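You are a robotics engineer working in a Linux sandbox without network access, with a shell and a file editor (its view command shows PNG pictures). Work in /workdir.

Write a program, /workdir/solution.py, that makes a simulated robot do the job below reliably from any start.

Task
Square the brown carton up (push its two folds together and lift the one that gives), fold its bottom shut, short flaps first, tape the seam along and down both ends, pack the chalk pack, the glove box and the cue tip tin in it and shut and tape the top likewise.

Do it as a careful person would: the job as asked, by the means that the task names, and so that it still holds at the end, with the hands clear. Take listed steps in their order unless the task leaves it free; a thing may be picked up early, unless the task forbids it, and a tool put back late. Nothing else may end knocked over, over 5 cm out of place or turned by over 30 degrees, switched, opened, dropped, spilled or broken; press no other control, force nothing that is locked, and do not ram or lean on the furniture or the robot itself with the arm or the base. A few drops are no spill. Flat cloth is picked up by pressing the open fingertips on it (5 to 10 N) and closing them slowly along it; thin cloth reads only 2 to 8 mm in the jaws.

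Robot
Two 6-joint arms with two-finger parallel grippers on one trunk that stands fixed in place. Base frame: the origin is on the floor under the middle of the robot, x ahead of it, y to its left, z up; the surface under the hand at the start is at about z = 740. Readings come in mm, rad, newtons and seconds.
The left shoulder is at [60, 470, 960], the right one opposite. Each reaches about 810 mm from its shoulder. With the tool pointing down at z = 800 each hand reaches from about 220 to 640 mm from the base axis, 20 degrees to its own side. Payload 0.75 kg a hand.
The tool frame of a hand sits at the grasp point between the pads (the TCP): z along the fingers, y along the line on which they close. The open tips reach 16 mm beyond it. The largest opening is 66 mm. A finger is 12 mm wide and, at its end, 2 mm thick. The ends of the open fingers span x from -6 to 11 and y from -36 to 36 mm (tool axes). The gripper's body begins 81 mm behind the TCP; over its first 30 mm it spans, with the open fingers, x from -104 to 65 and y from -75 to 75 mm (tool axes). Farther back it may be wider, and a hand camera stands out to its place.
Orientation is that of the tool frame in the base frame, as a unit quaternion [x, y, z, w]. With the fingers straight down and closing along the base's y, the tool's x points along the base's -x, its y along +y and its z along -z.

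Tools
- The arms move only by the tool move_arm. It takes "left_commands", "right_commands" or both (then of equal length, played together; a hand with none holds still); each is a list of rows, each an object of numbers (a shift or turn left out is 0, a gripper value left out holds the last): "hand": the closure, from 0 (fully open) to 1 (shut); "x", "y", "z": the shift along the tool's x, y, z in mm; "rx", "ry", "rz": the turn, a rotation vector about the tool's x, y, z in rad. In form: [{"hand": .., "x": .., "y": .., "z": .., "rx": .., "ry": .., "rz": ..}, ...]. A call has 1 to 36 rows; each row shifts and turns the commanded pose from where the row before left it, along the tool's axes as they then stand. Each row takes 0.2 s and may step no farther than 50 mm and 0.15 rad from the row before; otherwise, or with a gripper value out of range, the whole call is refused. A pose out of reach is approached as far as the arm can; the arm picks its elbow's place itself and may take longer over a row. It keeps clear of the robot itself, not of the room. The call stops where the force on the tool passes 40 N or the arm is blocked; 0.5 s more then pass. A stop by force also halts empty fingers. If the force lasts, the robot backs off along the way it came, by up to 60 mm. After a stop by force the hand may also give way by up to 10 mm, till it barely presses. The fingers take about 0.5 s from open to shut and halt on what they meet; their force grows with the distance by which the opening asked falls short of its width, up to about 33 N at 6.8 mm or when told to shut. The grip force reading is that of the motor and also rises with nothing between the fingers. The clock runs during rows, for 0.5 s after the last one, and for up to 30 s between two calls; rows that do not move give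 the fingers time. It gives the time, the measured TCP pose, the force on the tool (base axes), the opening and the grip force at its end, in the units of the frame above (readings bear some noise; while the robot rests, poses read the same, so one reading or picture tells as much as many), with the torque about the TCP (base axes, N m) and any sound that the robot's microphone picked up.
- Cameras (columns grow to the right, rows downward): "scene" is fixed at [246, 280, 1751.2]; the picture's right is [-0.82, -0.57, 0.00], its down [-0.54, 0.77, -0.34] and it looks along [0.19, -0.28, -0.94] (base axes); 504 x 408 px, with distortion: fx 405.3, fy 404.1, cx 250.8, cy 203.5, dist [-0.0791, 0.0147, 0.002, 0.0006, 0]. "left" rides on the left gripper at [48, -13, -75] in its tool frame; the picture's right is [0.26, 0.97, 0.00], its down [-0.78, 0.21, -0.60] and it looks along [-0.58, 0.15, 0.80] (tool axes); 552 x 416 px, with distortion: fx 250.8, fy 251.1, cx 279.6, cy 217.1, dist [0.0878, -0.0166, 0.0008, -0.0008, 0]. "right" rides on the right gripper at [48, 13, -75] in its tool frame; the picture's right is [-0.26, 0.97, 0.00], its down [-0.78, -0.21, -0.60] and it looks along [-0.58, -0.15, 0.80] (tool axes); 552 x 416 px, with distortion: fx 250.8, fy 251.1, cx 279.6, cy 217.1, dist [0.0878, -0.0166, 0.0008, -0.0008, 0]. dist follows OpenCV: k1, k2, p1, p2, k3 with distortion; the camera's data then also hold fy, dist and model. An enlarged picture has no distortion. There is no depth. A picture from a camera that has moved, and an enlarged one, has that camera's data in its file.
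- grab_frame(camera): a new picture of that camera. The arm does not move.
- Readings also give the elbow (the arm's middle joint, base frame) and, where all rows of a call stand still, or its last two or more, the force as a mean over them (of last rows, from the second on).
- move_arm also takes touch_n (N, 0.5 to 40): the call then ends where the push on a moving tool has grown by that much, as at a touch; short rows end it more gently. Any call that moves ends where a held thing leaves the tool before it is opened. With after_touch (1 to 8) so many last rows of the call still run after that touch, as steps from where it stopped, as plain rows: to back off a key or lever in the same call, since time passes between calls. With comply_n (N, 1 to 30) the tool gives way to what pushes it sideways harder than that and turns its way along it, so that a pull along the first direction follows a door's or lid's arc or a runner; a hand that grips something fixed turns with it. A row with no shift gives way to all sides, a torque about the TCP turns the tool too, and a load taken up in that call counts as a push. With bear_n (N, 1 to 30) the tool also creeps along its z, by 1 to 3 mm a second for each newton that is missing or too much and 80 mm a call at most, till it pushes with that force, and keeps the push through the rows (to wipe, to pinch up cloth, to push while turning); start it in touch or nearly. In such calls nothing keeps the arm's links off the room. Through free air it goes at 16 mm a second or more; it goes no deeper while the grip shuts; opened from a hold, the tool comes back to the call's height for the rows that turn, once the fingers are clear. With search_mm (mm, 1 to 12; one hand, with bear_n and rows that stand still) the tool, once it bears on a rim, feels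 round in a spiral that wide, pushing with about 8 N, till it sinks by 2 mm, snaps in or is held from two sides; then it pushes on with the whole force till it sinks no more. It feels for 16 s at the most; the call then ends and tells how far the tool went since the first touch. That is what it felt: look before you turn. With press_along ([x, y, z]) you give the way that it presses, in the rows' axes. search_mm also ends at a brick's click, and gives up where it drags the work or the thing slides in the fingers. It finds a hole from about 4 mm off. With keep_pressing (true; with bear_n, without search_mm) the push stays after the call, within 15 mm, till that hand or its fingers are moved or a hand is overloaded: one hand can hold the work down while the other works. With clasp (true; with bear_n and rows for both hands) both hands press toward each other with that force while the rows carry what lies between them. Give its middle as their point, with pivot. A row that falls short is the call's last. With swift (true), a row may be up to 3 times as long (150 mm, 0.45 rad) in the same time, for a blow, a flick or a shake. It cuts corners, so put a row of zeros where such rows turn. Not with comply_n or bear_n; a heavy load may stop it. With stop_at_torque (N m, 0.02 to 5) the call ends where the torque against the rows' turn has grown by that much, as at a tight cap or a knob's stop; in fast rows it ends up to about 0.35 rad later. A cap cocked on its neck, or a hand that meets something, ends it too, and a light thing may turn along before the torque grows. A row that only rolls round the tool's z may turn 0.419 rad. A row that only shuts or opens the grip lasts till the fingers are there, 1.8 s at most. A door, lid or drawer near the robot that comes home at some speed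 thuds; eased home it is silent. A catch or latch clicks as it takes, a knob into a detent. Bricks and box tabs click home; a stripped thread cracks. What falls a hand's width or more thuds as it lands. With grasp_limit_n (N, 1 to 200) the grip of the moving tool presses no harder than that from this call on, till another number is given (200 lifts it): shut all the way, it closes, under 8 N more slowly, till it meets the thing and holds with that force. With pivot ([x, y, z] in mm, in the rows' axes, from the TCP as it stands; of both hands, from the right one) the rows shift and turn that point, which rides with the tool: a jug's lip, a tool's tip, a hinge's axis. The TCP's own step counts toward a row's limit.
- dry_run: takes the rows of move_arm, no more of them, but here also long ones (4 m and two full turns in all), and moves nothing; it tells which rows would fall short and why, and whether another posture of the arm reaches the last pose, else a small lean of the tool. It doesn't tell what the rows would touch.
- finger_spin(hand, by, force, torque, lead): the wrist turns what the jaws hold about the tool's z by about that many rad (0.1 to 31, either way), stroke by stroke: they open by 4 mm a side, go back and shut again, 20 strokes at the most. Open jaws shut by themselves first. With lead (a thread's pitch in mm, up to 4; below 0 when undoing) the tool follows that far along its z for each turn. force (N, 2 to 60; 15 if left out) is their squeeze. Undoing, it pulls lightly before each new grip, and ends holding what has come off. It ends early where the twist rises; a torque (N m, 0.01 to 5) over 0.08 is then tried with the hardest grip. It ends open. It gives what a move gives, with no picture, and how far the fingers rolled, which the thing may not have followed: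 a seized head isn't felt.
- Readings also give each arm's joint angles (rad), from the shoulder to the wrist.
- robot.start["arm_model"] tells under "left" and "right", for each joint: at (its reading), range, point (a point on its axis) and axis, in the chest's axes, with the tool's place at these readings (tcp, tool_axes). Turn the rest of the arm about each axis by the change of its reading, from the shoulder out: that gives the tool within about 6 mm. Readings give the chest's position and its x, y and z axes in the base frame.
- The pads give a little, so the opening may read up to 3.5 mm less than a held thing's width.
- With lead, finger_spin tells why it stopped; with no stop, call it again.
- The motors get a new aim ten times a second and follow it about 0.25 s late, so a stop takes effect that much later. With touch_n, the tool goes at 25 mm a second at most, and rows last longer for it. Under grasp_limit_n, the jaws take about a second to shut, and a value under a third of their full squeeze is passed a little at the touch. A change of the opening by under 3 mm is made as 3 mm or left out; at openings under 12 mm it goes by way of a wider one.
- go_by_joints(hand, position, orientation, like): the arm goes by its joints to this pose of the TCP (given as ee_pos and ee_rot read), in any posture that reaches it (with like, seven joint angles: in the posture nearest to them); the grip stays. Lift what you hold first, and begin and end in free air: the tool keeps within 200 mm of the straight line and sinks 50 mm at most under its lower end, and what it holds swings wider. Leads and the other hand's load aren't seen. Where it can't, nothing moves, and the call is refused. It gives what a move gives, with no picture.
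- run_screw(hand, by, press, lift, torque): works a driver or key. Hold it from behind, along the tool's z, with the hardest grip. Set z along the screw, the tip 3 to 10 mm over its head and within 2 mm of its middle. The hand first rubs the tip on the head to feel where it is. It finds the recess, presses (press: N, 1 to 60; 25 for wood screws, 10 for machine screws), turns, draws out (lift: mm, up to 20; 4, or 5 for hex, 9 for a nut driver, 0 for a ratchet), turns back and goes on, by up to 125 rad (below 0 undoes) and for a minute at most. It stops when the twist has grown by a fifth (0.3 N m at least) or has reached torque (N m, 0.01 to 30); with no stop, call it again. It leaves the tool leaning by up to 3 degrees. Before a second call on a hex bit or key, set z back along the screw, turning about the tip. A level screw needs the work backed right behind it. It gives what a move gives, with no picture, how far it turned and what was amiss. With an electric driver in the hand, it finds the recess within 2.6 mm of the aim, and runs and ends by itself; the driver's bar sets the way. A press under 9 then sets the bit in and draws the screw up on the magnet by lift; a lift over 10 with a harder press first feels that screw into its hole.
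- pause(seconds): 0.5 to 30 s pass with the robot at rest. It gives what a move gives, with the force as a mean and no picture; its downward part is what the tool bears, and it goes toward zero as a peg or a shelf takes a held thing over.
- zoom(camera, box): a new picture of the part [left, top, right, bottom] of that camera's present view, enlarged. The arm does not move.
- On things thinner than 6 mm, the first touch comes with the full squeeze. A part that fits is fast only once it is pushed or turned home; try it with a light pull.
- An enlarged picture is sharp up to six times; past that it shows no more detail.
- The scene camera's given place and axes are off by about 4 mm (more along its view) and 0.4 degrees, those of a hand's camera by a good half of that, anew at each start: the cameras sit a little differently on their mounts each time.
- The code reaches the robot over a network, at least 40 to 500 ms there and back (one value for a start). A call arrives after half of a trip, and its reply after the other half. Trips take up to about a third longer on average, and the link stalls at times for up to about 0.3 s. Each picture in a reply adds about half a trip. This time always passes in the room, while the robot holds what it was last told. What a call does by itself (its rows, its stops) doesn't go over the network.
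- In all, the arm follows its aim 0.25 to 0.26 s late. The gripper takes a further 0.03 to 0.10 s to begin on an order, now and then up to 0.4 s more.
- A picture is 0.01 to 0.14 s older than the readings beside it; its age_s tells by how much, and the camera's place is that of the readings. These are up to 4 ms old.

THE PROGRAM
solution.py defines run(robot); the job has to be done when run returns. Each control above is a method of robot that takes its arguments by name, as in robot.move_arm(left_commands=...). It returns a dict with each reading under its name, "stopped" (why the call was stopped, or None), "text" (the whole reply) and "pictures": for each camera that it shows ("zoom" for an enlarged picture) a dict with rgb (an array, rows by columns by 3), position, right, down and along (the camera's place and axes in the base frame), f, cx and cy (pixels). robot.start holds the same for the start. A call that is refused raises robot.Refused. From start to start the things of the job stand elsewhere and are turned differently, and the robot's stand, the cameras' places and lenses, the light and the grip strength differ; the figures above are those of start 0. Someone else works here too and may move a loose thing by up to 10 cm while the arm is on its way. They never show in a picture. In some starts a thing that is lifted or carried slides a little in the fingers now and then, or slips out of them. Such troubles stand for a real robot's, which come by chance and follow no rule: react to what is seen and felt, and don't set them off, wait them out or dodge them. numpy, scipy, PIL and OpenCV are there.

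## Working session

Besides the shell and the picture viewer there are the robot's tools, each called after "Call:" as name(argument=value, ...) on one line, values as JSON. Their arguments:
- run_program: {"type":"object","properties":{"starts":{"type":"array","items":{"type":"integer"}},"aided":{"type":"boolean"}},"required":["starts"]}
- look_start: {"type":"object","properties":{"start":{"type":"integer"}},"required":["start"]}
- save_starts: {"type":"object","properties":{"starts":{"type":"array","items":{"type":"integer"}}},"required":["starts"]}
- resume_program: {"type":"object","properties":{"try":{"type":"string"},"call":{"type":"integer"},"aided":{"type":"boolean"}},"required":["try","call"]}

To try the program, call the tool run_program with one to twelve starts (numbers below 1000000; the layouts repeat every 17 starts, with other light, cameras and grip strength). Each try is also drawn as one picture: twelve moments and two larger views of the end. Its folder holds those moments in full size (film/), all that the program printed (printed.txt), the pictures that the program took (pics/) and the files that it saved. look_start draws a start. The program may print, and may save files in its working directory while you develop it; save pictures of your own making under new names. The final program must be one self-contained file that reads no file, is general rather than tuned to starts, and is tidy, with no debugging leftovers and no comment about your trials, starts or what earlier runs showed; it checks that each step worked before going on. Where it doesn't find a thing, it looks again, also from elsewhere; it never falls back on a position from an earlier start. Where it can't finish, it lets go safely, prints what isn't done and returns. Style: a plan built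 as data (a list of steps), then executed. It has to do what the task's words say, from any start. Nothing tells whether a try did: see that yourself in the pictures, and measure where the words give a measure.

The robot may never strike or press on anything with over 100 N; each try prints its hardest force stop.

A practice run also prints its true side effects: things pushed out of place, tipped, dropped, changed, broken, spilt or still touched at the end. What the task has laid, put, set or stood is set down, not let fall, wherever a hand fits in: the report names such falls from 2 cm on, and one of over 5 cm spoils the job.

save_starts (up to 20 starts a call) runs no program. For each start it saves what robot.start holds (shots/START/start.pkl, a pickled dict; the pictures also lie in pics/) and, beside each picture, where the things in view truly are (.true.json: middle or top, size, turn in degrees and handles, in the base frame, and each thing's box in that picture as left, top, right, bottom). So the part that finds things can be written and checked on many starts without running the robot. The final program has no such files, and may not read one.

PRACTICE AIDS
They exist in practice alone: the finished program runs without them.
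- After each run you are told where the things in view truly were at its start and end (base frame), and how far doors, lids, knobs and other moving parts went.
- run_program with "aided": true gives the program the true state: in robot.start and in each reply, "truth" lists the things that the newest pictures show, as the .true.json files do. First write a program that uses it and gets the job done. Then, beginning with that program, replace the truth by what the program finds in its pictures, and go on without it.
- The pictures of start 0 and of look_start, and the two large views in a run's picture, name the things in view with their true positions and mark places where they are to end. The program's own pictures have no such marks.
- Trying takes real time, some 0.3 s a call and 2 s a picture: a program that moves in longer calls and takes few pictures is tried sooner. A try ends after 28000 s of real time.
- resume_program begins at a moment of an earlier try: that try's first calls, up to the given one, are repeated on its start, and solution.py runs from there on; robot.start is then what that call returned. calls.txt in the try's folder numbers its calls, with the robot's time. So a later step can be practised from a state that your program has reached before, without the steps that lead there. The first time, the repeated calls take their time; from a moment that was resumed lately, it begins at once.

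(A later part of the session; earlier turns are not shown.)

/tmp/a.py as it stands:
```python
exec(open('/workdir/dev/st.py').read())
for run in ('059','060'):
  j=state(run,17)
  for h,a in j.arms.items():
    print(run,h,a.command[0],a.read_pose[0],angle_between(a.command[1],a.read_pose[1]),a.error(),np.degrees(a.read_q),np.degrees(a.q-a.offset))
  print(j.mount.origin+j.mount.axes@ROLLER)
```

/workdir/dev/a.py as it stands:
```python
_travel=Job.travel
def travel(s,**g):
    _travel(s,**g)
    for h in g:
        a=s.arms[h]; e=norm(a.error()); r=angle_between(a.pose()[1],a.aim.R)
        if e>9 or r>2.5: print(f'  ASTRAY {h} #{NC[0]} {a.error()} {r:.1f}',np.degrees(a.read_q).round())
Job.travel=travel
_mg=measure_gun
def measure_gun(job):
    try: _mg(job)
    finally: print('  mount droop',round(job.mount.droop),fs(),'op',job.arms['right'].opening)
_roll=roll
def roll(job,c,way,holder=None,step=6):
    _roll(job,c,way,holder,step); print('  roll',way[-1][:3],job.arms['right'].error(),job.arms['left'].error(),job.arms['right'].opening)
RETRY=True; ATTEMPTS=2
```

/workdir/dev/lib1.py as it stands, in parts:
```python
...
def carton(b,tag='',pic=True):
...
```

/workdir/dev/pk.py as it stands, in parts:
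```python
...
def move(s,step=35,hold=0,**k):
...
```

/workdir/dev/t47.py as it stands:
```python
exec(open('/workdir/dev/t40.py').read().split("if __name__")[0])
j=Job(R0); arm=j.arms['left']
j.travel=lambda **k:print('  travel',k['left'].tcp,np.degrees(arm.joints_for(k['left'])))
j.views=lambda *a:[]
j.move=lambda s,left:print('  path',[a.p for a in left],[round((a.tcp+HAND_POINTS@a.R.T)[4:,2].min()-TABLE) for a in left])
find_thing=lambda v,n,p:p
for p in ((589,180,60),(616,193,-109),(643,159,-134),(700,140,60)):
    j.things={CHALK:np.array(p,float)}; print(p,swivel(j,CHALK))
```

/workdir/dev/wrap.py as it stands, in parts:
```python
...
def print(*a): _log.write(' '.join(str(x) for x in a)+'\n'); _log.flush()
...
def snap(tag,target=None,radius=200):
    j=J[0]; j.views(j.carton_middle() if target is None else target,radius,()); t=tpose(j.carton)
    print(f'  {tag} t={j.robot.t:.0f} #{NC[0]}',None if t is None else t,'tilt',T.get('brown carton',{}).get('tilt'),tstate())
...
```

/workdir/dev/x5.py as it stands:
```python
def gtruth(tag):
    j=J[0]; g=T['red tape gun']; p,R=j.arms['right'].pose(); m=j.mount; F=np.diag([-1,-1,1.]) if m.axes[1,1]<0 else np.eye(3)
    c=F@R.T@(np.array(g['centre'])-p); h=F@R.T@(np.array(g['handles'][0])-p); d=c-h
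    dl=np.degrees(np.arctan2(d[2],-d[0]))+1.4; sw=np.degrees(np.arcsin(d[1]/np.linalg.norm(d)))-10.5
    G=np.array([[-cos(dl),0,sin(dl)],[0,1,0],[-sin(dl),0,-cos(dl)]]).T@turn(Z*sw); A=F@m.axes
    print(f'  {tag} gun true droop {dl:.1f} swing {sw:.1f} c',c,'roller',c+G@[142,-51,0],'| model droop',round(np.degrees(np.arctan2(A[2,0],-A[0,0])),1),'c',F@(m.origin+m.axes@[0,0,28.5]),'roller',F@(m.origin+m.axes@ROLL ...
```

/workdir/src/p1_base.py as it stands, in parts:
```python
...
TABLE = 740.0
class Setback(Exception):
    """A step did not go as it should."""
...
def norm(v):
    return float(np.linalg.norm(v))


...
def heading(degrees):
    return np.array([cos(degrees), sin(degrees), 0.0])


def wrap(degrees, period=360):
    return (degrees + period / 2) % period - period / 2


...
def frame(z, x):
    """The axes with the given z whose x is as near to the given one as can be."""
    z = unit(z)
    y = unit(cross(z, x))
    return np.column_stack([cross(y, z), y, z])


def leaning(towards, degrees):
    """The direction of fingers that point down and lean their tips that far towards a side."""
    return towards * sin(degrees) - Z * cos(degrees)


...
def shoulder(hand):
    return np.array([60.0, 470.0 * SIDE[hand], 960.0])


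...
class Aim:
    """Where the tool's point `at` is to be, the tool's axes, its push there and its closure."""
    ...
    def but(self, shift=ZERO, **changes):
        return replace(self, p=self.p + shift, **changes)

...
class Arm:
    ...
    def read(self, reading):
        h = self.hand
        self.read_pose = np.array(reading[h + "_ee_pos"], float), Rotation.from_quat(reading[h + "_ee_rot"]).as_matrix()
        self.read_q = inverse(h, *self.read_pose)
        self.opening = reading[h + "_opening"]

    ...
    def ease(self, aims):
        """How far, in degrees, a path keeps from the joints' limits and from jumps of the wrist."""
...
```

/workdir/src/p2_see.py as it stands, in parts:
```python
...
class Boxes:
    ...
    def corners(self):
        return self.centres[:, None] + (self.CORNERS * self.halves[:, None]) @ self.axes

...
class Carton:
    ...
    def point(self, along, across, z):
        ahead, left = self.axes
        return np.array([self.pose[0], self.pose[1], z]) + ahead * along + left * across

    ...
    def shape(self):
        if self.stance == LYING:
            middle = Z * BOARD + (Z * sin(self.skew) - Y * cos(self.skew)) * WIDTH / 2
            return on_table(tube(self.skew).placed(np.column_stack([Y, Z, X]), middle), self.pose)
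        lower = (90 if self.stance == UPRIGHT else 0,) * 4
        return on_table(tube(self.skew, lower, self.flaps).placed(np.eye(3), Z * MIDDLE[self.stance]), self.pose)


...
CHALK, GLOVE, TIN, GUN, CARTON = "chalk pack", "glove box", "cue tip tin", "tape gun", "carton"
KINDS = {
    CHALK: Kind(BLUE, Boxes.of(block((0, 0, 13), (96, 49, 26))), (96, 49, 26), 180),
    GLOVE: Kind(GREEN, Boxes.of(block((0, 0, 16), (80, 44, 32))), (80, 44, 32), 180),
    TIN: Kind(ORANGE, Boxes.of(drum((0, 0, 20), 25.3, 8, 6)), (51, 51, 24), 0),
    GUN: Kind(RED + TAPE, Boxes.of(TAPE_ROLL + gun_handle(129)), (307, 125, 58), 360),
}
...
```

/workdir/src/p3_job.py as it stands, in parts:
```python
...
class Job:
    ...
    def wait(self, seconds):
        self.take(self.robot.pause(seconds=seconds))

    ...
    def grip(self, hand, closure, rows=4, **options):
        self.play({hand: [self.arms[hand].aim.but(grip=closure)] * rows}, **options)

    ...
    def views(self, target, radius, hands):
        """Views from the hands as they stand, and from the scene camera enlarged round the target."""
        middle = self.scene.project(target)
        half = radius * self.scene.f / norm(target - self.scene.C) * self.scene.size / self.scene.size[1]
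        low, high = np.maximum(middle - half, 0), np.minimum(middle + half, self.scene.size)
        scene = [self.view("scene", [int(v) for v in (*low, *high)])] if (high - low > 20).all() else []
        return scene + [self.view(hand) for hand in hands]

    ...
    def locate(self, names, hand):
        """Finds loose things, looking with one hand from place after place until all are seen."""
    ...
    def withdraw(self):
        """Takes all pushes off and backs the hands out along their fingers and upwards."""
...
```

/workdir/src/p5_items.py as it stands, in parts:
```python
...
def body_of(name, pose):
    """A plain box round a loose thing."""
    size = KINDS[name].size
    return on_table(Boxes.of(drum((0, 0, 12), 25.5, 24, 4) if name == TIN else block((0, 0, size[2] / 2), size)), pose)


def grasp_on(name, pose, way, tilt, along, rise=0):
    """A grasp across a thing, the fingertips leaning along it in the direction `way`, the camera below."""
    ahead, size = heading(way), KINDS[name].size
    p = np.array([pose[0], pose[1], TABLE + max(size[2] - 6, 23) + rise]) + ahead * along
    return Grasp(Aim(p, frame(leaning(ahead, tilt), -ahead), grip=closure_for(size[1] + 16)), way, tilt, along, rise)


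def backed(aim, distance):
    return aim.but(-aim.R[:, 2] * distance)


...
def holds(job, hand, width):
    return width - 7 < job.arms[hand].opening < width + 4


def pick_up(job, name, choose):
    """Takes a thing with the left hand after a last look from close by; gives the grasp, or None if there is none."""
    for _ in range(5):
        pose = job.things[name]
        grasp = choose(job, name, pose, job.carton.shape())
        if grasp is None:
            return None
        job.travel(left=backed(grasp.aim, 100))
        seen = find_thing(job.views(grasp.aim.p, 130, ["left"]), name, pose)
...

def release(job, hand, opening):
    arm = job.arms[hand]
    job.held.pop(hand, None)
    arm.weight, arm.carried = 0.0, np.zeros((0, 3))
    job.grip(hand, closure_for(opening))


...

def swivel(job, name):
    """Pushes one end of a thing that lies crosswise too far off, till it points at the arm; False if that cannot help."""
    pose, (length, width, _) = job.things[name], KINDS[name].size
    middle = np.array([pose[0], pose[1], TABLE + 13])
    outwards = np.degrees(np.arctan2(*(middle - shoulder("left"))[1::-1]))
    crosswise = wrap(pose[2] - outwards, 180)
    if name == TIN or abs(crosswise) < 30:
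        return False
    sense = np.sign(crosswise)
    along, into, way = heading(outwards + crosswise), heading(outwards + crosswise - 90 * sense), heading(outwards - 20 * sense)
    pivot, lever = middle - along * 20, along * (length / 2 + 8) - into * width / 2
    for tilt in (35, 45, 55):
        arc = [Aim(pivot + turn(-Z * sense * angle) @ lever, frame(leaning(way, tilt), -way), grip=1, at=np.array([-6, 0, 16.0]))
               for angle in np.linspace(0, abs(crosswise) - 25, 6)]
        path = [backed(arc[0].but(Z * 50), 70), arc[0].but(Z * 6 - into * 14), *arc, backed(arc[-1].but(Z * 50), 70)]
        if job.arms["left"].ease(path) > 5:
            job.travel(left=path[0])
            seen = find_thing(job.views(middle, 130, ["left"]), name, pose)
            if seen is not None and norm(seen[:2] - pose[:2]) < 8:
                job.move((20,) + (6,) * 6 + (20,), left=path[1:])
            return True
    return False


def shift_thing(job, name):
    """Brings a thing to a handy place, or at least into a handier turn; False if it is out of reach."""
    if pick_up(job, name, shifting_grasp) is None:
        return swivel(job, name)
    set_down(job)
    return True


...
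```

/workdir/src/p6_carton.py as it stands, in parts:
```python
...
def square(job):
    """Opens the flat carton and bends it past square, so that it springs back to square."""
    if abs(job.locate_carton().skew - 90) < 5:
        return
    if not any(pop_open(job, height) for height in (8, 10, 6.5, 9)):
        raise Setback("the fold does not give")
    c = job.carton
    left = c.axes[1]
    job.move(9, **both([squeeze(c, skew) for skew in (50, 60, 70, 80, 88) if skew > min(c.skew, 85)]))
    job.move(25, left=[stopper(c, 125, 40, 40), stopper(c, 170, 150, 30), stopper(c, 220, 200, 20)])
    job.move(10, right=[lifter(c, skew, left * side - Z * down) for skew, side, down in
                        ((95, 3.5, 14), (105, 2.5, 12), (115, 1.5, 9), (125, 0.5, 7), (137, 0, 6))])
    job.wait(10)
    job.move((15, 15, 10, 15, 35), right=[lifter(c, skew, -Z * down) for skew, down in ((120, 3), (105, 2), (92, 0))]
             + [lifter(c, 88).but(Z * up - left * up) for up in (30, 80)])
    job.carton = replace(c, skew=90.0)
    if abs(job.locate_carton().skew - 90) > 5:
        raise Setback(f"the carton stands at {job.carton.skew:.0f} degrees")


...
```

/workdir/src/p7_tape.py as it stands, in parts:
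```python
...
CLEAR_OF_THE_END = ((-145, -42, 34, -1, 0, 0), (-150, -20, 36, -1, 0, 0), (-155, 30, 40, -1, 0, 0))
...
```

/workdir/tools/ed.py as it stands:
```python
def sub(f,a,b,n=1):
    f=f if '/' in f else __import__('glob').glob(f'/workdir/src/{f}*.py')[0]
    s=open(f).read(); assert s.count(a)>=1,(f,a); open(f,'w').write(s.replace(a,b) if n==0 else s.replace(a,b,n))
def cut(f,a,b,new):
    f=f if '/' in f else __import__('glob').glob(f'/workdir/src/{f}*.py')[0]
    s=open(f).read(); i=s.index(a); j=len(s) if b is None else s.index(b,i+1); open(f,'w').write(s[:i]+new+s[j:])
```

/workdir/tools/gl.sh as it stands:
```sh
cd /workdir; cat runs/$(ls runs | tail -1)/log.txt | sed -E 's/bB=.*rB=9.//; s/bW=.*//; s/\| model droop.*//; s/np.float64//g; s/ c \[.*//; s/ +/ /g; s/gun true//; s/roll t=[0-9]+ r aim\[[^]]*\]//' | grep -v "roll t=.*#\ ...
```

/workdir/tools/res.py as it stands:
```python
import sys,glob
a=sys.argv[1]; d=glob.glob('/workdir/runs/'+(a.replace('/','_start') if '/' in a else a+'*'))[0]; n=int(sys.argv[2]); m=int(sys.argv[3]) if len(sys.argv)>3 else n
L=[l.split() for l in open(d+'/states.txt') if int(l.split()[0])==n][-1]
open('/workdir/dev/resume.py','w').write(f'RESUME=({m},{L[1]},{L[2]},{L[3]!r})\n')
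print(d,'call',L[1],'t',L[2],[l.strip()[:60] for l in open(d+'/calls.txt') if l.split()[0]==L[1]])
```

View /tmp/m.png

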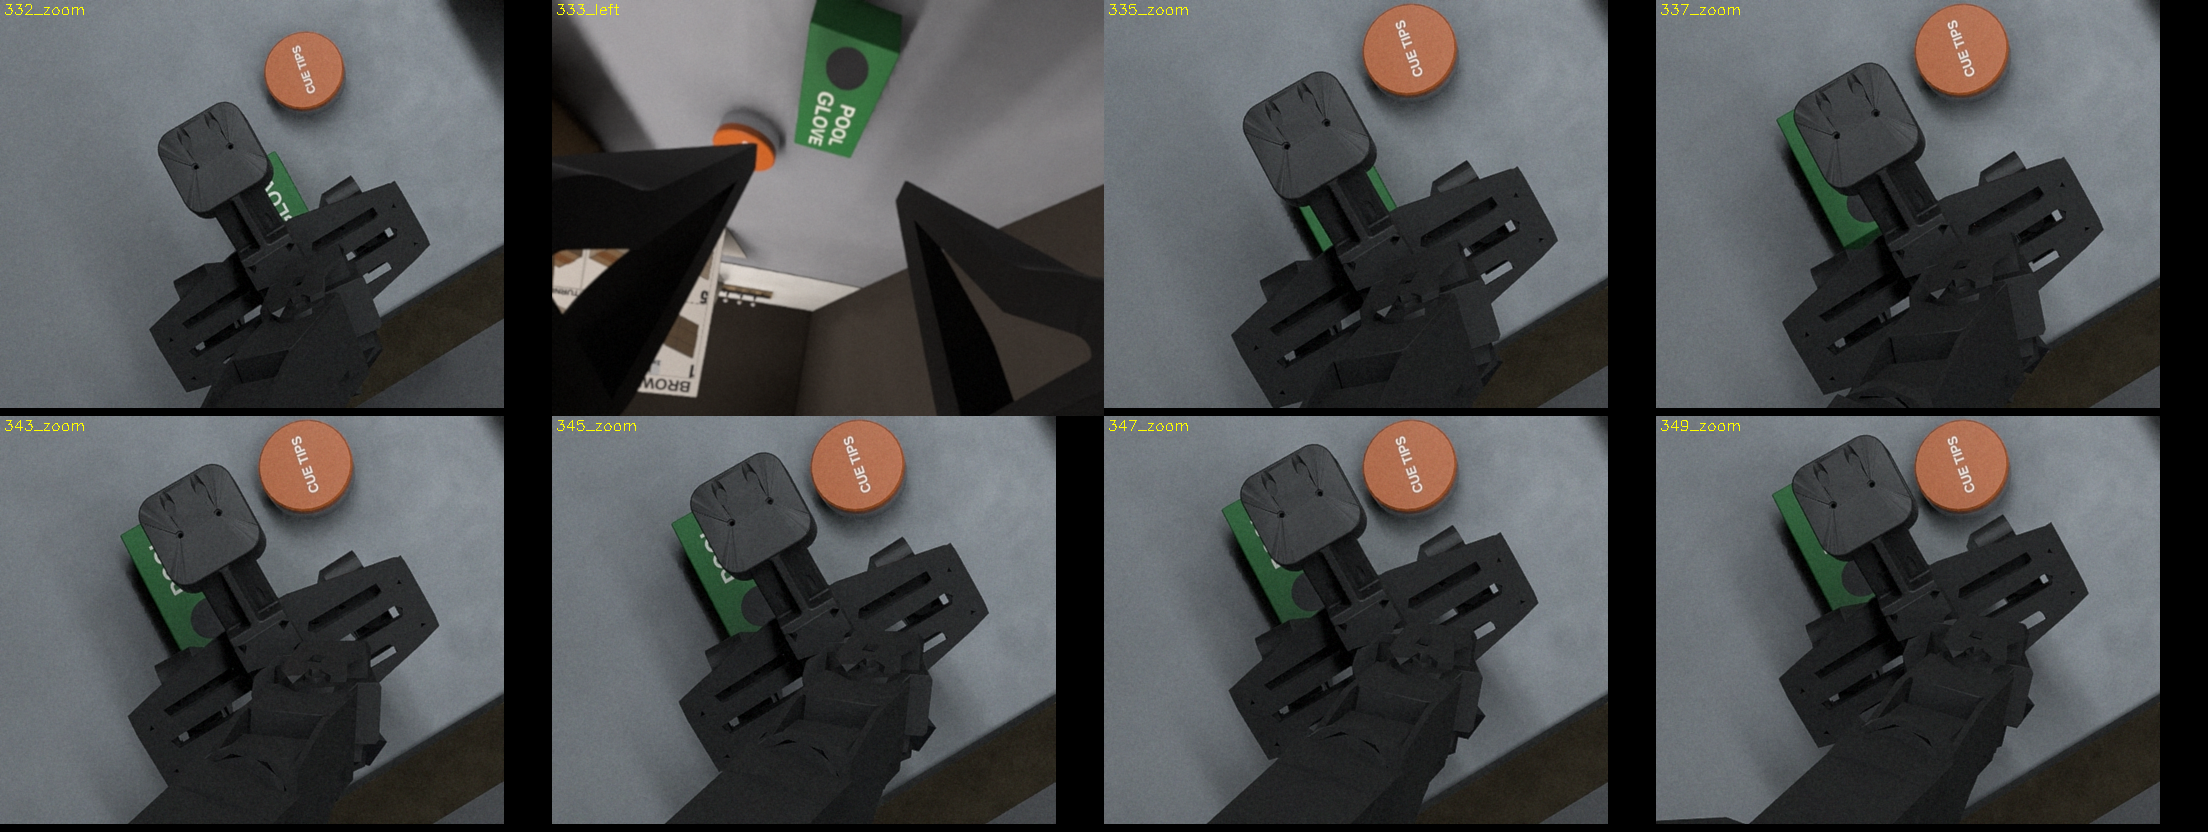

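```bash
cd /workdir; python3 - <<'E'
exec(open('tools/ed.py').read())
cut('p5',"def swivel(job, name):","def shift_thing",'''def hook(job, name):
    """Reaches over a thing that lies crosswise too far off and draws it nearer; False if that is out of reach too."""
    pose = job.things[name]
    middle = np.array([pose[0], pose[1], TABLE + 12])
    outwards = np.degrees(np.arctan2(*(middle - shoulder("left"))[1::-1]))
    way, beyond = heading(outwards), heading(outwards + (name != TIN) * wrap(pose[2] + 90 - outwards, 180))
    for tilt in range(20, 51, 5):
        aim = Aim(middle + beyond * (KINDS[name].size[1] / 2 + 15), frame(leaning(way, tilt), -way), grip=0.75, at=Z * 16)
        path = [backed(aim.but(Z * 50), 60), aim.but(Z * 40), aim, aim.but(-beyond * 95), aim.but(Z * 90 - beyond * 85)]
        if job.arms["left"].ease(path) > 8:
            job.travel(left=path[0])
            seen = find_thing(job.views(middle, 130, ["left"]), name, pose)
            if seen is not None and norm(seen[:2] - pose[:2]) < 8:
                job.move((20, 6, 8, 20), left=path[1:])
            return True
    return False


''')
sub('p5',"return swivel(job, name)","return hook(job, name)")
sub('p5','or at least into a handier turn;','or at least nearer;')
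cut('p5',"def pick_up(job, name, choose):","def release",'''def close_in(job, name, grasp):
    """Nears a grasp in stages, correcting it by a look each time; None if the thing is no longer there."""
    job.travel(left=backed(grasp.aim, 100))
    for distance in (45, 30):
        pose = job.things[name]
        seen = find_thing(job.views(grasp.aim.p, 130, ["left"]), name, pose)
        if seen is None or norm(wrap(seen - pose, np.array([9999, 9999, 180]))) > 12:
            return None
        job.things[name] = seen
        grasp = grasp_on(name, seen, grasp.way + wrap(seen[2] - pose[2], 180), *grasp[2:])
        job.move(20, left=backed(grasp.aim, distance))
    job.move(8, 1, left=grasp.aim)
    return grasp


def pick_up(job, name, choose):
    """Takes a thing with the left hand; gives the grasp, or None if there is none."""
    arm, width = job.arms["left"], KINDS[name].size[1]
    for _ in range(5):
        grasp = choose(job, name, job.things[name], job.carton.shape())
        if grasp is None:
            return None
        grasp = close_in(job, name, grasp)
        if grasp:
            job.grip("left", 1, grasp_limit_n=25)
        if grasp and holds(job, "left", width):
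            arm.weight = 0.6
            arm.carried = (body_of(name, job.things[name]).corners().reshape(-1, 3) - grasp.aim.p) @ grasp.aim.R
            job.held["left"], job.grasp = name, grasp
            lifted = grasp.aim.but(Z * 40, grip=1)
            job.move((10, 20), left=[lifted, backed(lifted, 70)])
            if holds(job, "left", width):
                return grasp
        release(job, "left", 66)
        job.withdraw()
        job.locate([name], "left")
    raise Setback(f"the {name} could not be taken")


''')
sub('p6',"(137, 0, 6))])\n    job.wait(10)","(135, 0, 6))])\n    job.wait(20)")
E
sed -i 's/swivel(j/hook(j/; s/(700,140,60))/(665,135,19),(700,140,60))/' dev/t47.py; python3 dev/t47.py
cat > dev/g2.py <<'E'
_roll2=roll
def roll(job,c,way,holder=None,step=6):
    if holder is not steadier or way is CLEAR_OF_THE_END: return _roll2(job,c,way,holder,step)
    st=step if isinstance(step,tuple) else (step,)
    for i,w in enumerate(way):
        _roll2(job,c,(w,),holder,st[min(i,len(st)-1)]); a=job.arms['right']
        snap('s',c.point(-110,0,c.crease),110); gtruth(''); print('     F',np.array(job.robot.last['right_ft_force']))
RETRY=False
E
python3 tools/res.py 074/3 6; tools/mk.sh dev/a.py dev/x5.py dev/g2.py "LAST=6"
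```

```text
  travel [600. 173. 873.] [-29.  46.  57.   0.  57.  -0.]
  path [array([623., 160., 792.]), array([623., 160., 752.]), array([541., 208., 752.]), array([550., 203., 842.])] [70, 30, 30, 120]
(589, 180, 60) True
  travel [625. 194. 871.] [-26.  45.  60.  -0.  50.   1.]
  path [array([653., 180., 792.]), array([653., 180., 752.]), array([564., 211., 752.]), array([573., 208., 842.])] [69, 29, 29, 119]
(616, 193, -109) True
(643, 159, -134) False
(665, 135, 19) False
(700, 140, 60) False
/workdir/runs/074_start3 call 193 t 315.0 ['193 315.4 s grab_frame']
```

Call:
resume_program(try="074_start3", call=193, aided=true)

```text
start 3: the program ran to its end; ended at 406 s after 49 calls; force stops 0; side effects: tape gun is still touched; picture: runs/076_start3/film.png
truly, at the start (base frame, mm): brown carton middle [405.0, -55.0, 742.0], turned -90.0 degrees; chalk pack middle [589.0, 180.0, 753.0], turned 60.0 degrees; brown carton inside top [360.0, -55.0, 818.0], turned -90.0 degrees; glove box middle [482.0, 286.0, 756.0], turned -53.0 degrees; cue tip tin middle [297.0, 103.0, 752.0], turned 47.0 degrees; brown carton back bottom flap middle [316.0, -205.0, 751.0], turned to 0.0 degrees (shut 90.0, open 0.0); brown carton back wall middle [405.0, -205.0, 751.0], turned to 178.0 degrees (shut 90.0, open 0.0); brown carton front bottom flap middle [316.0, -55.0, 742.0], turned to 0.0 degrees (shut 90.0, open 0.0); brown carton left bottom flap middle [320.0, -20.0, 748.0], turned to 0.0 degrees (shut 90.0, open 0.0); brown carton left wall middle [405.0, -20.0, 748.0], turned to 2.0 degrees (shut 90.0, open 0.0); brown carton back top flap middle [494.0, -205.0, 751.0], turned to 0.0 degrees (shut 90.0, open 0.0); brown carton front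 top flap middle [494.0, -55.0, 742.0], turned to 0.0 degrees (shut 90.0, open 0.0); brown carton left top flap middle [490.0, -20.0, 748.0], turned to 0.0 degrees (shut 90.0, open 0.0); red tape gun middle [434.0, -463.0, 769.0], turned 5.0 degrees
truly, at the end (base frame, mm): brown carton middle [339.0, -188.0, 866.0], turned 0.0 degrees; chalk pack middle [528.0, 391.0, 753.0], turned -30.0 degrees; brown carton inside top [339.0, -111.0, 911.0], turned 0.0 degrees; glove box middle [482.0, 286.0, 756.0], turned -53.0 degrees; cue tip tin middle [342.0, 219.0, 752.0], turned 62.0 degrees; brown carton back bottom flap middle [346.0, -72.0, 917.0], turned to 90.3 degrees (shut 90.0, open 0.0); red tape gun middle [438.0, -356.0, 1060.0], turned 26.0 degrees; brown carton right bottom flap middle [416.0, -109.0, 913.0], turned to 90.1 degrees (shut 90.0, open 0.0); brown carton front bottom flap middle [339.0, -149.0, 917.0], turned to 90.3 degrees (shut 90.0, open 0.0); brown carton back wall middle [346.0, -34.0, 866.0], turned to 92.5 degrees (shut 90.0, open 0.0); brown carton left bottom flap middle [269.0, -112.0, 913.0], turned to 90.3 degrees (shut 90.0, open 0.0); brown carton left wall middle [231.0, -111.0, 866.0], turned to 87.5 degrees (shut 90.0, open 0.0); brown carton back top flap middle [346.0, -35.0, 778.0], turned to 1.3 degrees (shut 90.0, open 0.0); brown carton right top flap middle [455.0, -111.0, 782.0], turned to -0.0 degrees (shut 90.0, open 0.0); brown carton front top flap middle [339.0, -187.0, 778.0], turned to 0.9 degrees (shut 90.0, open 0.0); brown carton left top flap middle [231.0, -111.0, 782.0], turned to -0.0 degrees (shut 90.0, open 0.0)
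truly, parts that move: brown carton back bottom flap turns from 90 (shut) to 0 (open) degrees: 0 at the start, 0 to 90.4 on the way, 90.3 at the end; brown carton back wall turns from 90 (shut) to 0 (open) degrees: 178 at the start, 45 to 178 on the way, 92.5 at the end; brown carton front bottom flap turns from 90 (shut) to 0 (open) degrees: 0 at the start, -1.7 to 90.3 on the way, 90.3 at the end; brown carton left bottom flap turns from 90 (shut) to 0 (open) degrees: 0 at the start, 0 to 150.8 on the way, 90.3 at the end; brown carton left wall turns from 90 (shut) to 0 (open) degrees: 2 at the start, 2 to 135 on the way, 87.5 at the end; brown carton back top flap turns from 90 (shut) to 0 (open) degrees: 0 at the start, -0.8 to 4.6 on the way, 1.3 at the end; brown carton front top flap turns from 90 (shut) to 0 (open) degrees: 0 at the start, -1.5 to 3.4 on the way, 0.9 at the end; brown carton left top flap turns from 90 (shut) to 0 (open) degrees: 0 at the start, 0 to 0 on the way, -0 at the end
```

```bash
cd /workdir; cat runs/076*/log.txt | sed -E 's/bB=.*//; s/fB=.*//; s/np.float64//g; s/ +/ /g; s/\| model.*//' | grep -v "^ s t" | cut -c1-150; ls runs/076*/pics | grep png | tail -11 | tr '\n' ' '
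```

```text
== 6 tape the bottom t=315 #194
 carton #197 [ 343.9 -109.9 -0.8 92.3 51.9 88. 52. 88. ] n262 s0.99 d1.3 err [4.5 3.4 0.2] 
 tape gun #200 [ 438.5 -458.1 5.2] n243 s0.82 d1.7 err [4.5 4.9 0.2] 
 tape gun #203 [ 437.8 -458.8 5.1] n203 s0.81 d1.1 err [3.8 4.2 0.1] 
 carton #211 [ 343.9 -110. -0.8 92.4 51.1 87.9 51.4 88. ] n150 s0.99 d0.8 err [4.6 3.2 0.2] 
 mount droop 68 n15 s0.79 d1.5 op 21.7
 roll (134, -40, 15) [-1.8 -1.6 -2.7] [-3. 0. -1.3] 21.7
 SOUND heard 362.5 rip, rip, rip, rip
 roll (65, 12, 38) [-4.3 -2.6 -1.8] [-2.8 0.9 -1.3] 22.6
 SOUND heard 374.9 rip, rip, rip, rip
 roll (-70, 12, 44) [-2.7 -2.9 -1.9] [-0.7 2.5 -2.6] 22.6
 SOUND heard 380.7 rip
 roll (-95, 12, 46) [-0.3 -4.5 -1.9] [-0.8 0.5 2.1] 22.6
 gun true droop 69.4 swing 5.2 c [-30.1 26.9 79.3] roller [-81.6 -10.9 216. ] 
 F [2.1 1.2 6.6]
 roll (-104, 12, 47) [-1.5 -2.4 -3.1] [-0.8 0.5 2.2] 21.7
 gun true droop 69.0 swing 0.0 c [-31.5 19.8 81.6] roller [-82.3 -31.1 214.3] 
 F [ 0.5 0.6 -1.3]
 roll (-118, 11, 49) [-0.4 -3.6 -2.8] [-0.8 0.5 2.2] 21.7
 gun true droop 69.1 swing -0.3 c [-31.4 19.8 82.7] roller [-81.9 -32.1 215.1] 
 F [ 0.1 0.8 -1.3]
 roll (-131, 5, 53) [ 3.6 -1.4 0.6] [-0.8 0.5 2.2] 21.7
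 gun true droop 69.2 swing 0.1 c [-30.5 20.1 82.3] roller [-80.9 -30.5 215.2] 
 F [-0.3 0.5 -1.6]
 roll (-136, -8, 56) [ 5.1 -2.9 2.5] [-0.8 0.5 2.2] 21.7
 gun true droop 69.5 swing 0.0 c [-30.1 19.8 82.8] roller [-79.7 -31.1 215.8] 
 F [ 0.2 0.6 -1.9]
 roll (-133, -20, 56) [ 2.2 -1. 0.7] [-0.8 0.6 2.2] 21.7
 gun true droop 69.3 swing -0.2 c [-30.4 19.8 82.7] roller [-80.5 -31.6 215.4] 
 F [-0.3 0.1 -2. ]
 SOUND heard 390.2 snap, rip
 roll (-126, -37, 55) [-3. 0.6 -0.9] [-0.5 0.5 2.2] 23.0
 gun true droop 70.8 swing -6.7 c [-29.1 10.8 85.2] roller [-73.6 -56.4 212.8] 
 F [-12. 0.5 0.2]
 SOUND heard 391.4 rip
 roll (-126, -44, 55) [-2.5 1.1 1.3] [-0.2 0.6 2.2] 23.0
 gun true droop 70.7 swing -6.3 c [-29.5 10.7 84.9] roller [-74.3 -55.5 212.8] 
 F [-10.7 1.4 -0.1]
 SOUND heard 394.0 snap
 roll (-126, -44, 42) [-3.4 3.1 3.3] [-0.3 0.5 2.1] 23.0
 gun true droop 70.6 swing -6.5 c [-30. 10.9 85.5] roller [-75. -55.7 213.2] 
 F [-10.7 -0.5 -5.4]
 roll (-126, -44, 33) [-7.6 4.9 1.9] [-0.2 0.6 2.1] 23.0
 gun true droop 70.8 swing -6.3 c [-30.3 11.1 84.3] roller [-75. -55.1 212.3] 
 F [-11.5 -1.2 -6. ]
 roll (-155, 30, 40) [ 3. -1.5 1. ] [0.1 0.5 2.1] 22.6
== end t=406 #242
248_right.png 259_zoom.png 261_zoom.png 263_zoom.png 265_zoom.png 267_zoom.png 269_zoom.png 272_zoom.png 274_zoom.png 276_zoom.png 278_zoom.png 
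```

```bash
cd /workdir && wc -l src/*.py && cat src/p7_tape.py
```

```text
  230 src/p1_base.py
  462 src/p2_see.py
  233 src/p3_job.py
   66 src/p4_steps.py
  211 src/p5_items.py
  308 src/p6_carton.py
  245 src/p7_tape.py
   68 src/p8_pack.py
   62 src/p9_plan.py
 1885 total


# ---------------------------------------------------------------- the tape gun

HANDLE = np.array([-76.0, -17, GUN_MIDDLE])
ROLLER = np.array([142.0, -51, GUN_MIDDLE])
HANDLE_WIDTH = 24
PADS = np.array([0, 0, 12.0])
HOISTING = ((60, 160, 8), (-2, 55, 3), (0, 0, 3), (10, 120, 3), (30, 230, 4), (10, 290, 4))
LAYING_DOWN = ((90, 280, 18), (140, 226, 24), (104, 200, 22), (64, 167, 18), (29, 118, 14), (7, 61, 9), (0, 15, 4), (0, -1, 3),
               (-2, 45, 3), (-7, 130, 3))


@dataclass
class Mount:
    """How the gun sits in the right hand's tool frame."""
    axes: np.ndarray
    origin: np.ndarray

    @property
    def droop(self):
        return np.degrees(np.arctan2(self.axes[2, 0], self.axes[0, 0]))

    def moved(self, droop=0.0, twist=0.0, slide=ZERO):
        """The gun turned between the pads, twisted against them about its roller's axis, and slid."""
        R = turn(-Y * droop) @ turn(self.axes[:, 2] * twist)
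        return Mount(R @ self.axes, PADS + R @ (self.origin + self.axes @ slide - PADS))


def mount_gun(job, mount):
    arm = job.arms["right"]
    job.held["right"], job.mount = GUN, mount
    arm.weight, arm.weight_at = 4.0, mount.origin + mount.axes @ [10, -5, GUN_MIDDLE]
    arm.carried = np.array([[154, -51, 4], [154, -51, 53], [36, 63, 4], [36, 63, 53], [90, 9, 4], [90, 9, 53]]) \
        @ mount.axes.T + mount.origin


def holding_gun(job, roller, ahead, lean, twist=0, push=ZERO):
    """The aim that has the roller there, rolling against `ahead` with the handle leaning that way."""
    down, right, mount = leaning(ahead, lean), cross(ahead, Z), job.mount.moved(twist=twist)
    axes = np.column_stack([down, cross(right, down), right])
    return Aim(roller, axes @ mount.axes.T, push, 1, mount.origin + mount.axes @ ROLLER)


def handle_path(job, pose, stops):
    """Aims over the lying gun's handle, as (forth, up, lean); a little askew if the wrist cannot turn just so."""
    handle = turn(Z * pose[2]) @ HANDLE + [pose[0], pose[1], TABLE]

    def path(askew):
        ahead = heading(pose[2] + askew)
        return [Aim(handle + ahead * forth + Z * up, frame(leaning(ahead, lean), ahead), grip=1, at=PADS)
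                for forth, up, lean in stops]

    return path(max(range(-14, 15, 2), key=lambda askew: min(job.arms["right"].ease(path(askew)), 4) - abs(askew) / 10))


def take_gun(job):
    """Takes the tape gun by its handle and lets it swing into line with the fingers."""
    if "right" in job.held:
        return
    for _ in range(4):
        job.locate([GUN], "right")
        pose = job.things[GUN]
        hover, near, aim, *hoist = handle_path(job, pose, HOISTING)
        job.travel(right=hover.but(grip=closure_for(55)))
        seen = find_thing(job.views(aim.p, 200, ["right"]), GUN, pose)
        if seen is not None and norm(seen - pose) < 13:
            break
    else:
        raise Setback("the tape gun does not stay put")
    job.gun_home = pose if job.gun_home is None else job.gun_home
    job.move((25, 8), 2, right=[near.but(grip=None), aim.but(grip=None)])
    miss = aim.R.T @ job.arms["right"].error() * [1, 0, 1]
    job.grip("right", 1, 7, grasp_limit_n=16)
    if not holds(job, "right", HANDLE_WIDTH):
        raise Setback("the tape gun's handle is not between the fingers")
    axes = aim.R.T @ frame(Z, aim.R[:, 0])
    mount_gun(job, Mount(axes, PADS - axes @ HANDLE - miss).moved(72))
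    job.move(20, right=hoist)
    job.grip("right", 1, 3, grasp_limit_n=200)


def measure_gun(job):
    """Looks along the gun with the hand's own camera to learn how it has settled in the grip."""
    if not holds(job, "right", HANDLE_WIDTH):
        raise Setback("the tape gun has slipped out of the hand")
    shape, views = Boxes.of(TAPE_ROLL + gun_handle(30)), [job.view("right")]
    p, R = job.arms["right"].pose()

    def build(x):
        mount = job.mount.moved(x[0], x[1], np.array(x[2:]))
        return shape.placed(R @ mount.axes, p + R @ mount.origin)

    fit = max((refine(views, build, WARM, [droop, 0, 0, 0, 0], (10, 2, 3, 1, 2), (14, 8, 4, 3), 4)
               for droop in range(-15, 16, 5)), key=lambda fit: fit.edges)
    if fit.edges < 25 or fit.share < 0.6:
        raise Setback("the tape gun is not to be seen in the hand")
    mount_gun(job, job.mount.moved(fit.x[0], 0, fit.x[2:]))
    if not 60 < job.mount.droop < 90:
        raise Setback("the tape gun hangs askew in the hand")


def return_gun(job):
    """Lays the tape gun down where it was taken; it turns level in the grip once its roller meets the table."""
    if "right" not in job.held:
        return
    home = job.gun_home
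    hover, *arc, aim, near, clear = handle_path(job, home, LAYING_DOWN)
    job.travel(right=hover)
    job.move(15, right=arc)
    job.arms["right"].weight = 0.0
    job.move(6, 2, right=aim)
    release(job, "right", 55)
    job.move((10, 25), right=[near.but(grip=None), clear.but(grip=None)])
    job.locate([GUN], "right")
    if norm(job.things[GUN][:2] - home[:2]) > 30 or abs(wrap(job.things[GUN][2] - home[2])) > 20:
        raise Setback("the tape gun is not back in its place")
    job.gun_home = None


# ---------------------------------------------------------------- taping

# The roller's way: along the seam, over the shut flaps, the handle's lean, its twist in the grip, the push along and down.
# A firm push twists the handle by six degrees, till its tail lies against a finger.
BESIDE_THE_CARTON = ((80, 0, 10, 0, 0, 0),)
DOWN_THE_FAR_END = ((146, 15, 30, 0, 0, 0), (142, -15, 22, 0, 0, 0), (134, -40, 15, 0, 0, 0))
STICKING_ON = ((126, -40, 17, 6, -6, 0),)
UP_THE_FAR_END = ((126, -20, 23, 6, -6, 0), (126, -4, 29, 6, -6, 0))
OVER_THE_FAR_EDGE = ((124, 5, 32, 6, -4, 2), (112, 12, 35, 6, -1, 6), (95, 12, 38, 6, -1, 11), (65, 12, 38, 6, -1, 11))
ALONG_THE_SEAM = ((-70, 12, 44, 6, -1, 11),)
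ROUND_THE_NEAR_EDGE = ((-95, 12, 46, 6, -1, 11), (-104, 12, 47, 0, 0, 3), (-118, 11, 49, -1, 0, 2), (-131, 5, 53, -1, 0, 0),
                       (-136, -8, 56, -1, 0, 0), (-133, -20, 56, 0, 0, 0))
DOWN_THE_NEAR_END = ((-126, -37, 55, -6, 6, 0), (-126, -44, 55, -6, 6, 0))
CUTTING = ((-126, -44, 42, -6, 6, 0), (-126, -44, 33, -6, 6, 0))
CLEAR_OF_THE_END = ((-145, -42, 34, -1, 0, 0), (-150, -20, 36, -1, 0, 0), (-155, 30, 40, -1, 0, 0))
PULLING_OFF = ((-195, 50, 55, 0, 0, 0),)


def roller_aims(job, c, way, across=0):
    ahead = c.axes[0]
    return [holding_gun(job, c.point(along, across, c.crease + BOARD / 2 + height), ahead, lean, twist, ahead * forth - Z * down)
            for along, height, lean, twist, forth, down in way]


def straddle(c, height, down=0.0, forth=0.0):
    """The open left fingers, one on each long flap."""
    way = heading(c.pose[2] - 27)
    return Aim(c.point(-32, 0, c.crease + BOARD / 2 + height), frame(leaning(way, 45), way), c.axes[0] * forth - Z * down, 0,
               np.array([-5, 0, 16.0]))


def steadier(c, height, down=0.0, forth=0.0):
    """The shut left fingers, on the seam behind the gun."""
    way = heading(c.pose[2] - 85)
    return Aim(c.point(50, 0, c.crease + BOARD / 2 + height), frame(leaning(way, 45), -way), c.axes[0] * forth - Z * down, 1,
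               np.array([5, 0, 16.0]))


def roll(job, c, way, holder=None, step=6):
    """Runs the roller along a way while the left hand holds the carton against it."""
    aims = roller_aims(job, c, way)
    left = {"left": [holder(c, 0, 19, -0.5 * aim.push @ c.axes[0]) for aim in aims]} if holder else {}
    job.move(step, right=aims, **left)


def lay_tape(job):
    """Shuts the long flaps with the left hand and runs the gun up the far end, along the seam and down the near end."""
    job.carton = facing(job.carton, X)
    c = job.approach_carton(lambda c: {"left": straddle(c, 85), "right": roller_aims(job, c, BESIDE_THE_CARTON, -240)[0]})
    measure_gun(job)
    ahead, left = c.axes
    job.move((15, 7), left=[straddle(c, 50), straddle(c, 20, 9), straddle(c, 0, 18)])
    if job.arms["left"].error()[2] > 8:
        raise Setback("the long flaps do not shut")
    job.move(30, right=roller_aims(job, c, DOWN_THE_FAR_END, -120)[0])
    roll(job, c, DOWN_THE_FAR_END, straddle, (25, 15, 10))
    job.sounds = ""
    roll(job, c, STICKING_ON + UP_THE_FAR_END + OVER_THE_FAR_EDGE, straddle)
    if "rip" not in job.sounds:
        raise Setback("the tape has not taken hold of the far end")
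    job.move((8, 10, 20, 30), left=[straddle(c, 0), straddle(c, 18), straddle(c, 50).but(left * 90),
                                    steadier(c, 90).but(left * 110 - ahead * 30)])
    roll(job, c, ALONG_THE_SEAM, step=8)
    job.move((30, 20, 6), left=[steadier(c, 70).but(left * 70), steadier(c, 15), steadier(c, 0), steadier(c, 0, 19)])
    roll(job, c, ROUND_THE_NEAR_EDGE + DOWN_THE_NEAR_END, steadier)
    roll(job, c, CUTTING, steadier)
    roll(job, c, CLEAR_OF_THE_END, steadier, (6, 12, 20))
    if "snap" not in job.sounds:
        roll(job, c, PULLING_OFF, steadier, 15)
    job.move(30, right=roller_aims(job, c, CLEAR_OF_THE_END[-1:], -140) + roller_aims(job, c, BESIDE_THE_CARTON, -240))
    job.move((8, 25), left=[steadier(c, 0), steadier(c, 90).but(left * 60)])
    job.carton = replace(c, flaps=(90, 90, 90, 90), taped=True)


def taped_share(view, spots, left, normal):
    """The share of spots on a face's middle line that look more orange, on both sides of it, than the card beside them."""
    if unit(view.C - spots.mean(0)) @ normal < 0.25:
        return 0.0
    rgb = view.sample(view.project(spots[:, None] + np.array([-60, -50, 50, 60, -5, 5])[:, None] * left))
    orange = np.log(rgb[..., 0] / rgb[..., 2])
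    return np.mean(orange[:, 4:].min(1) > np.median(orange[:, :4]) + 0.2)


def tape_spots(c):
    """Where the tape should show on the seam and on both ends, and the way that each of these faces."""
    parts = {"seam": (np.array([c.point(along, 0, c.crease + BOARD / 2) for along in range(-95, 96, 10)]), Z)}
    for name, s in (("near end", -1), ("far end", 1)):
        parts[name] = np.array([c.point(s * (LENGTH / 2 + BOARD), 0, c.crease - depth) for depth in range(10, 35, 4)]), s * c.axes[0]
    return parts


def shows_taped_seam(job, c):
    spots, normal = tape_spots(c)["seam"]
    return any(taped_share(view, spots, c.axes[1], normal) > 0.85 for view in job.views(spots.mean(0), 200, SIDE))


def untaped_parts(job):
    """Looks at the seam and at both ends; names those where the tape does not lie."""
    job.carton = c = facing(job.locate_carton(), X)
    parts, left = tape_spots(c), c.axes[1]
    for rise, out in ((130, 100), (200, 140), (90, 120)):
        job.travel(left=gaze("left", c.point(115 + out, 200, c.crease + rise), c.point(100, 0, c.crease)),
                   right=gaze("right", c.point(-115 - out, -70, c.crease + rise + 80), c.point(-80, 0, c.crease)))
        views = job.views(job.carton_middle(), 200, SIDE)
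        parts = {name: (spots, normal) for name, (spots, normal) in parts.items()
                 if max(taped_share(view, spots, left, normal) for view in views) < 0.85}
        if not parts:
            break
    return list(parts)


def tape_seam(job):
    carry(job, TAPING_POSE[job.carton.stance], 18)
    take_gun(job)
    lay_tape(job)


def inspect_tape(job):
    """Lays another strip over the first if that does not cover the seam and both ends."""
    if untaped_parts(job):
        tape_seam(job)
        return_gun(job)
        missing = untaped_parts(job)
        if missing:
            raise Setback("no tape on the " + " and the ".join(missing))
```

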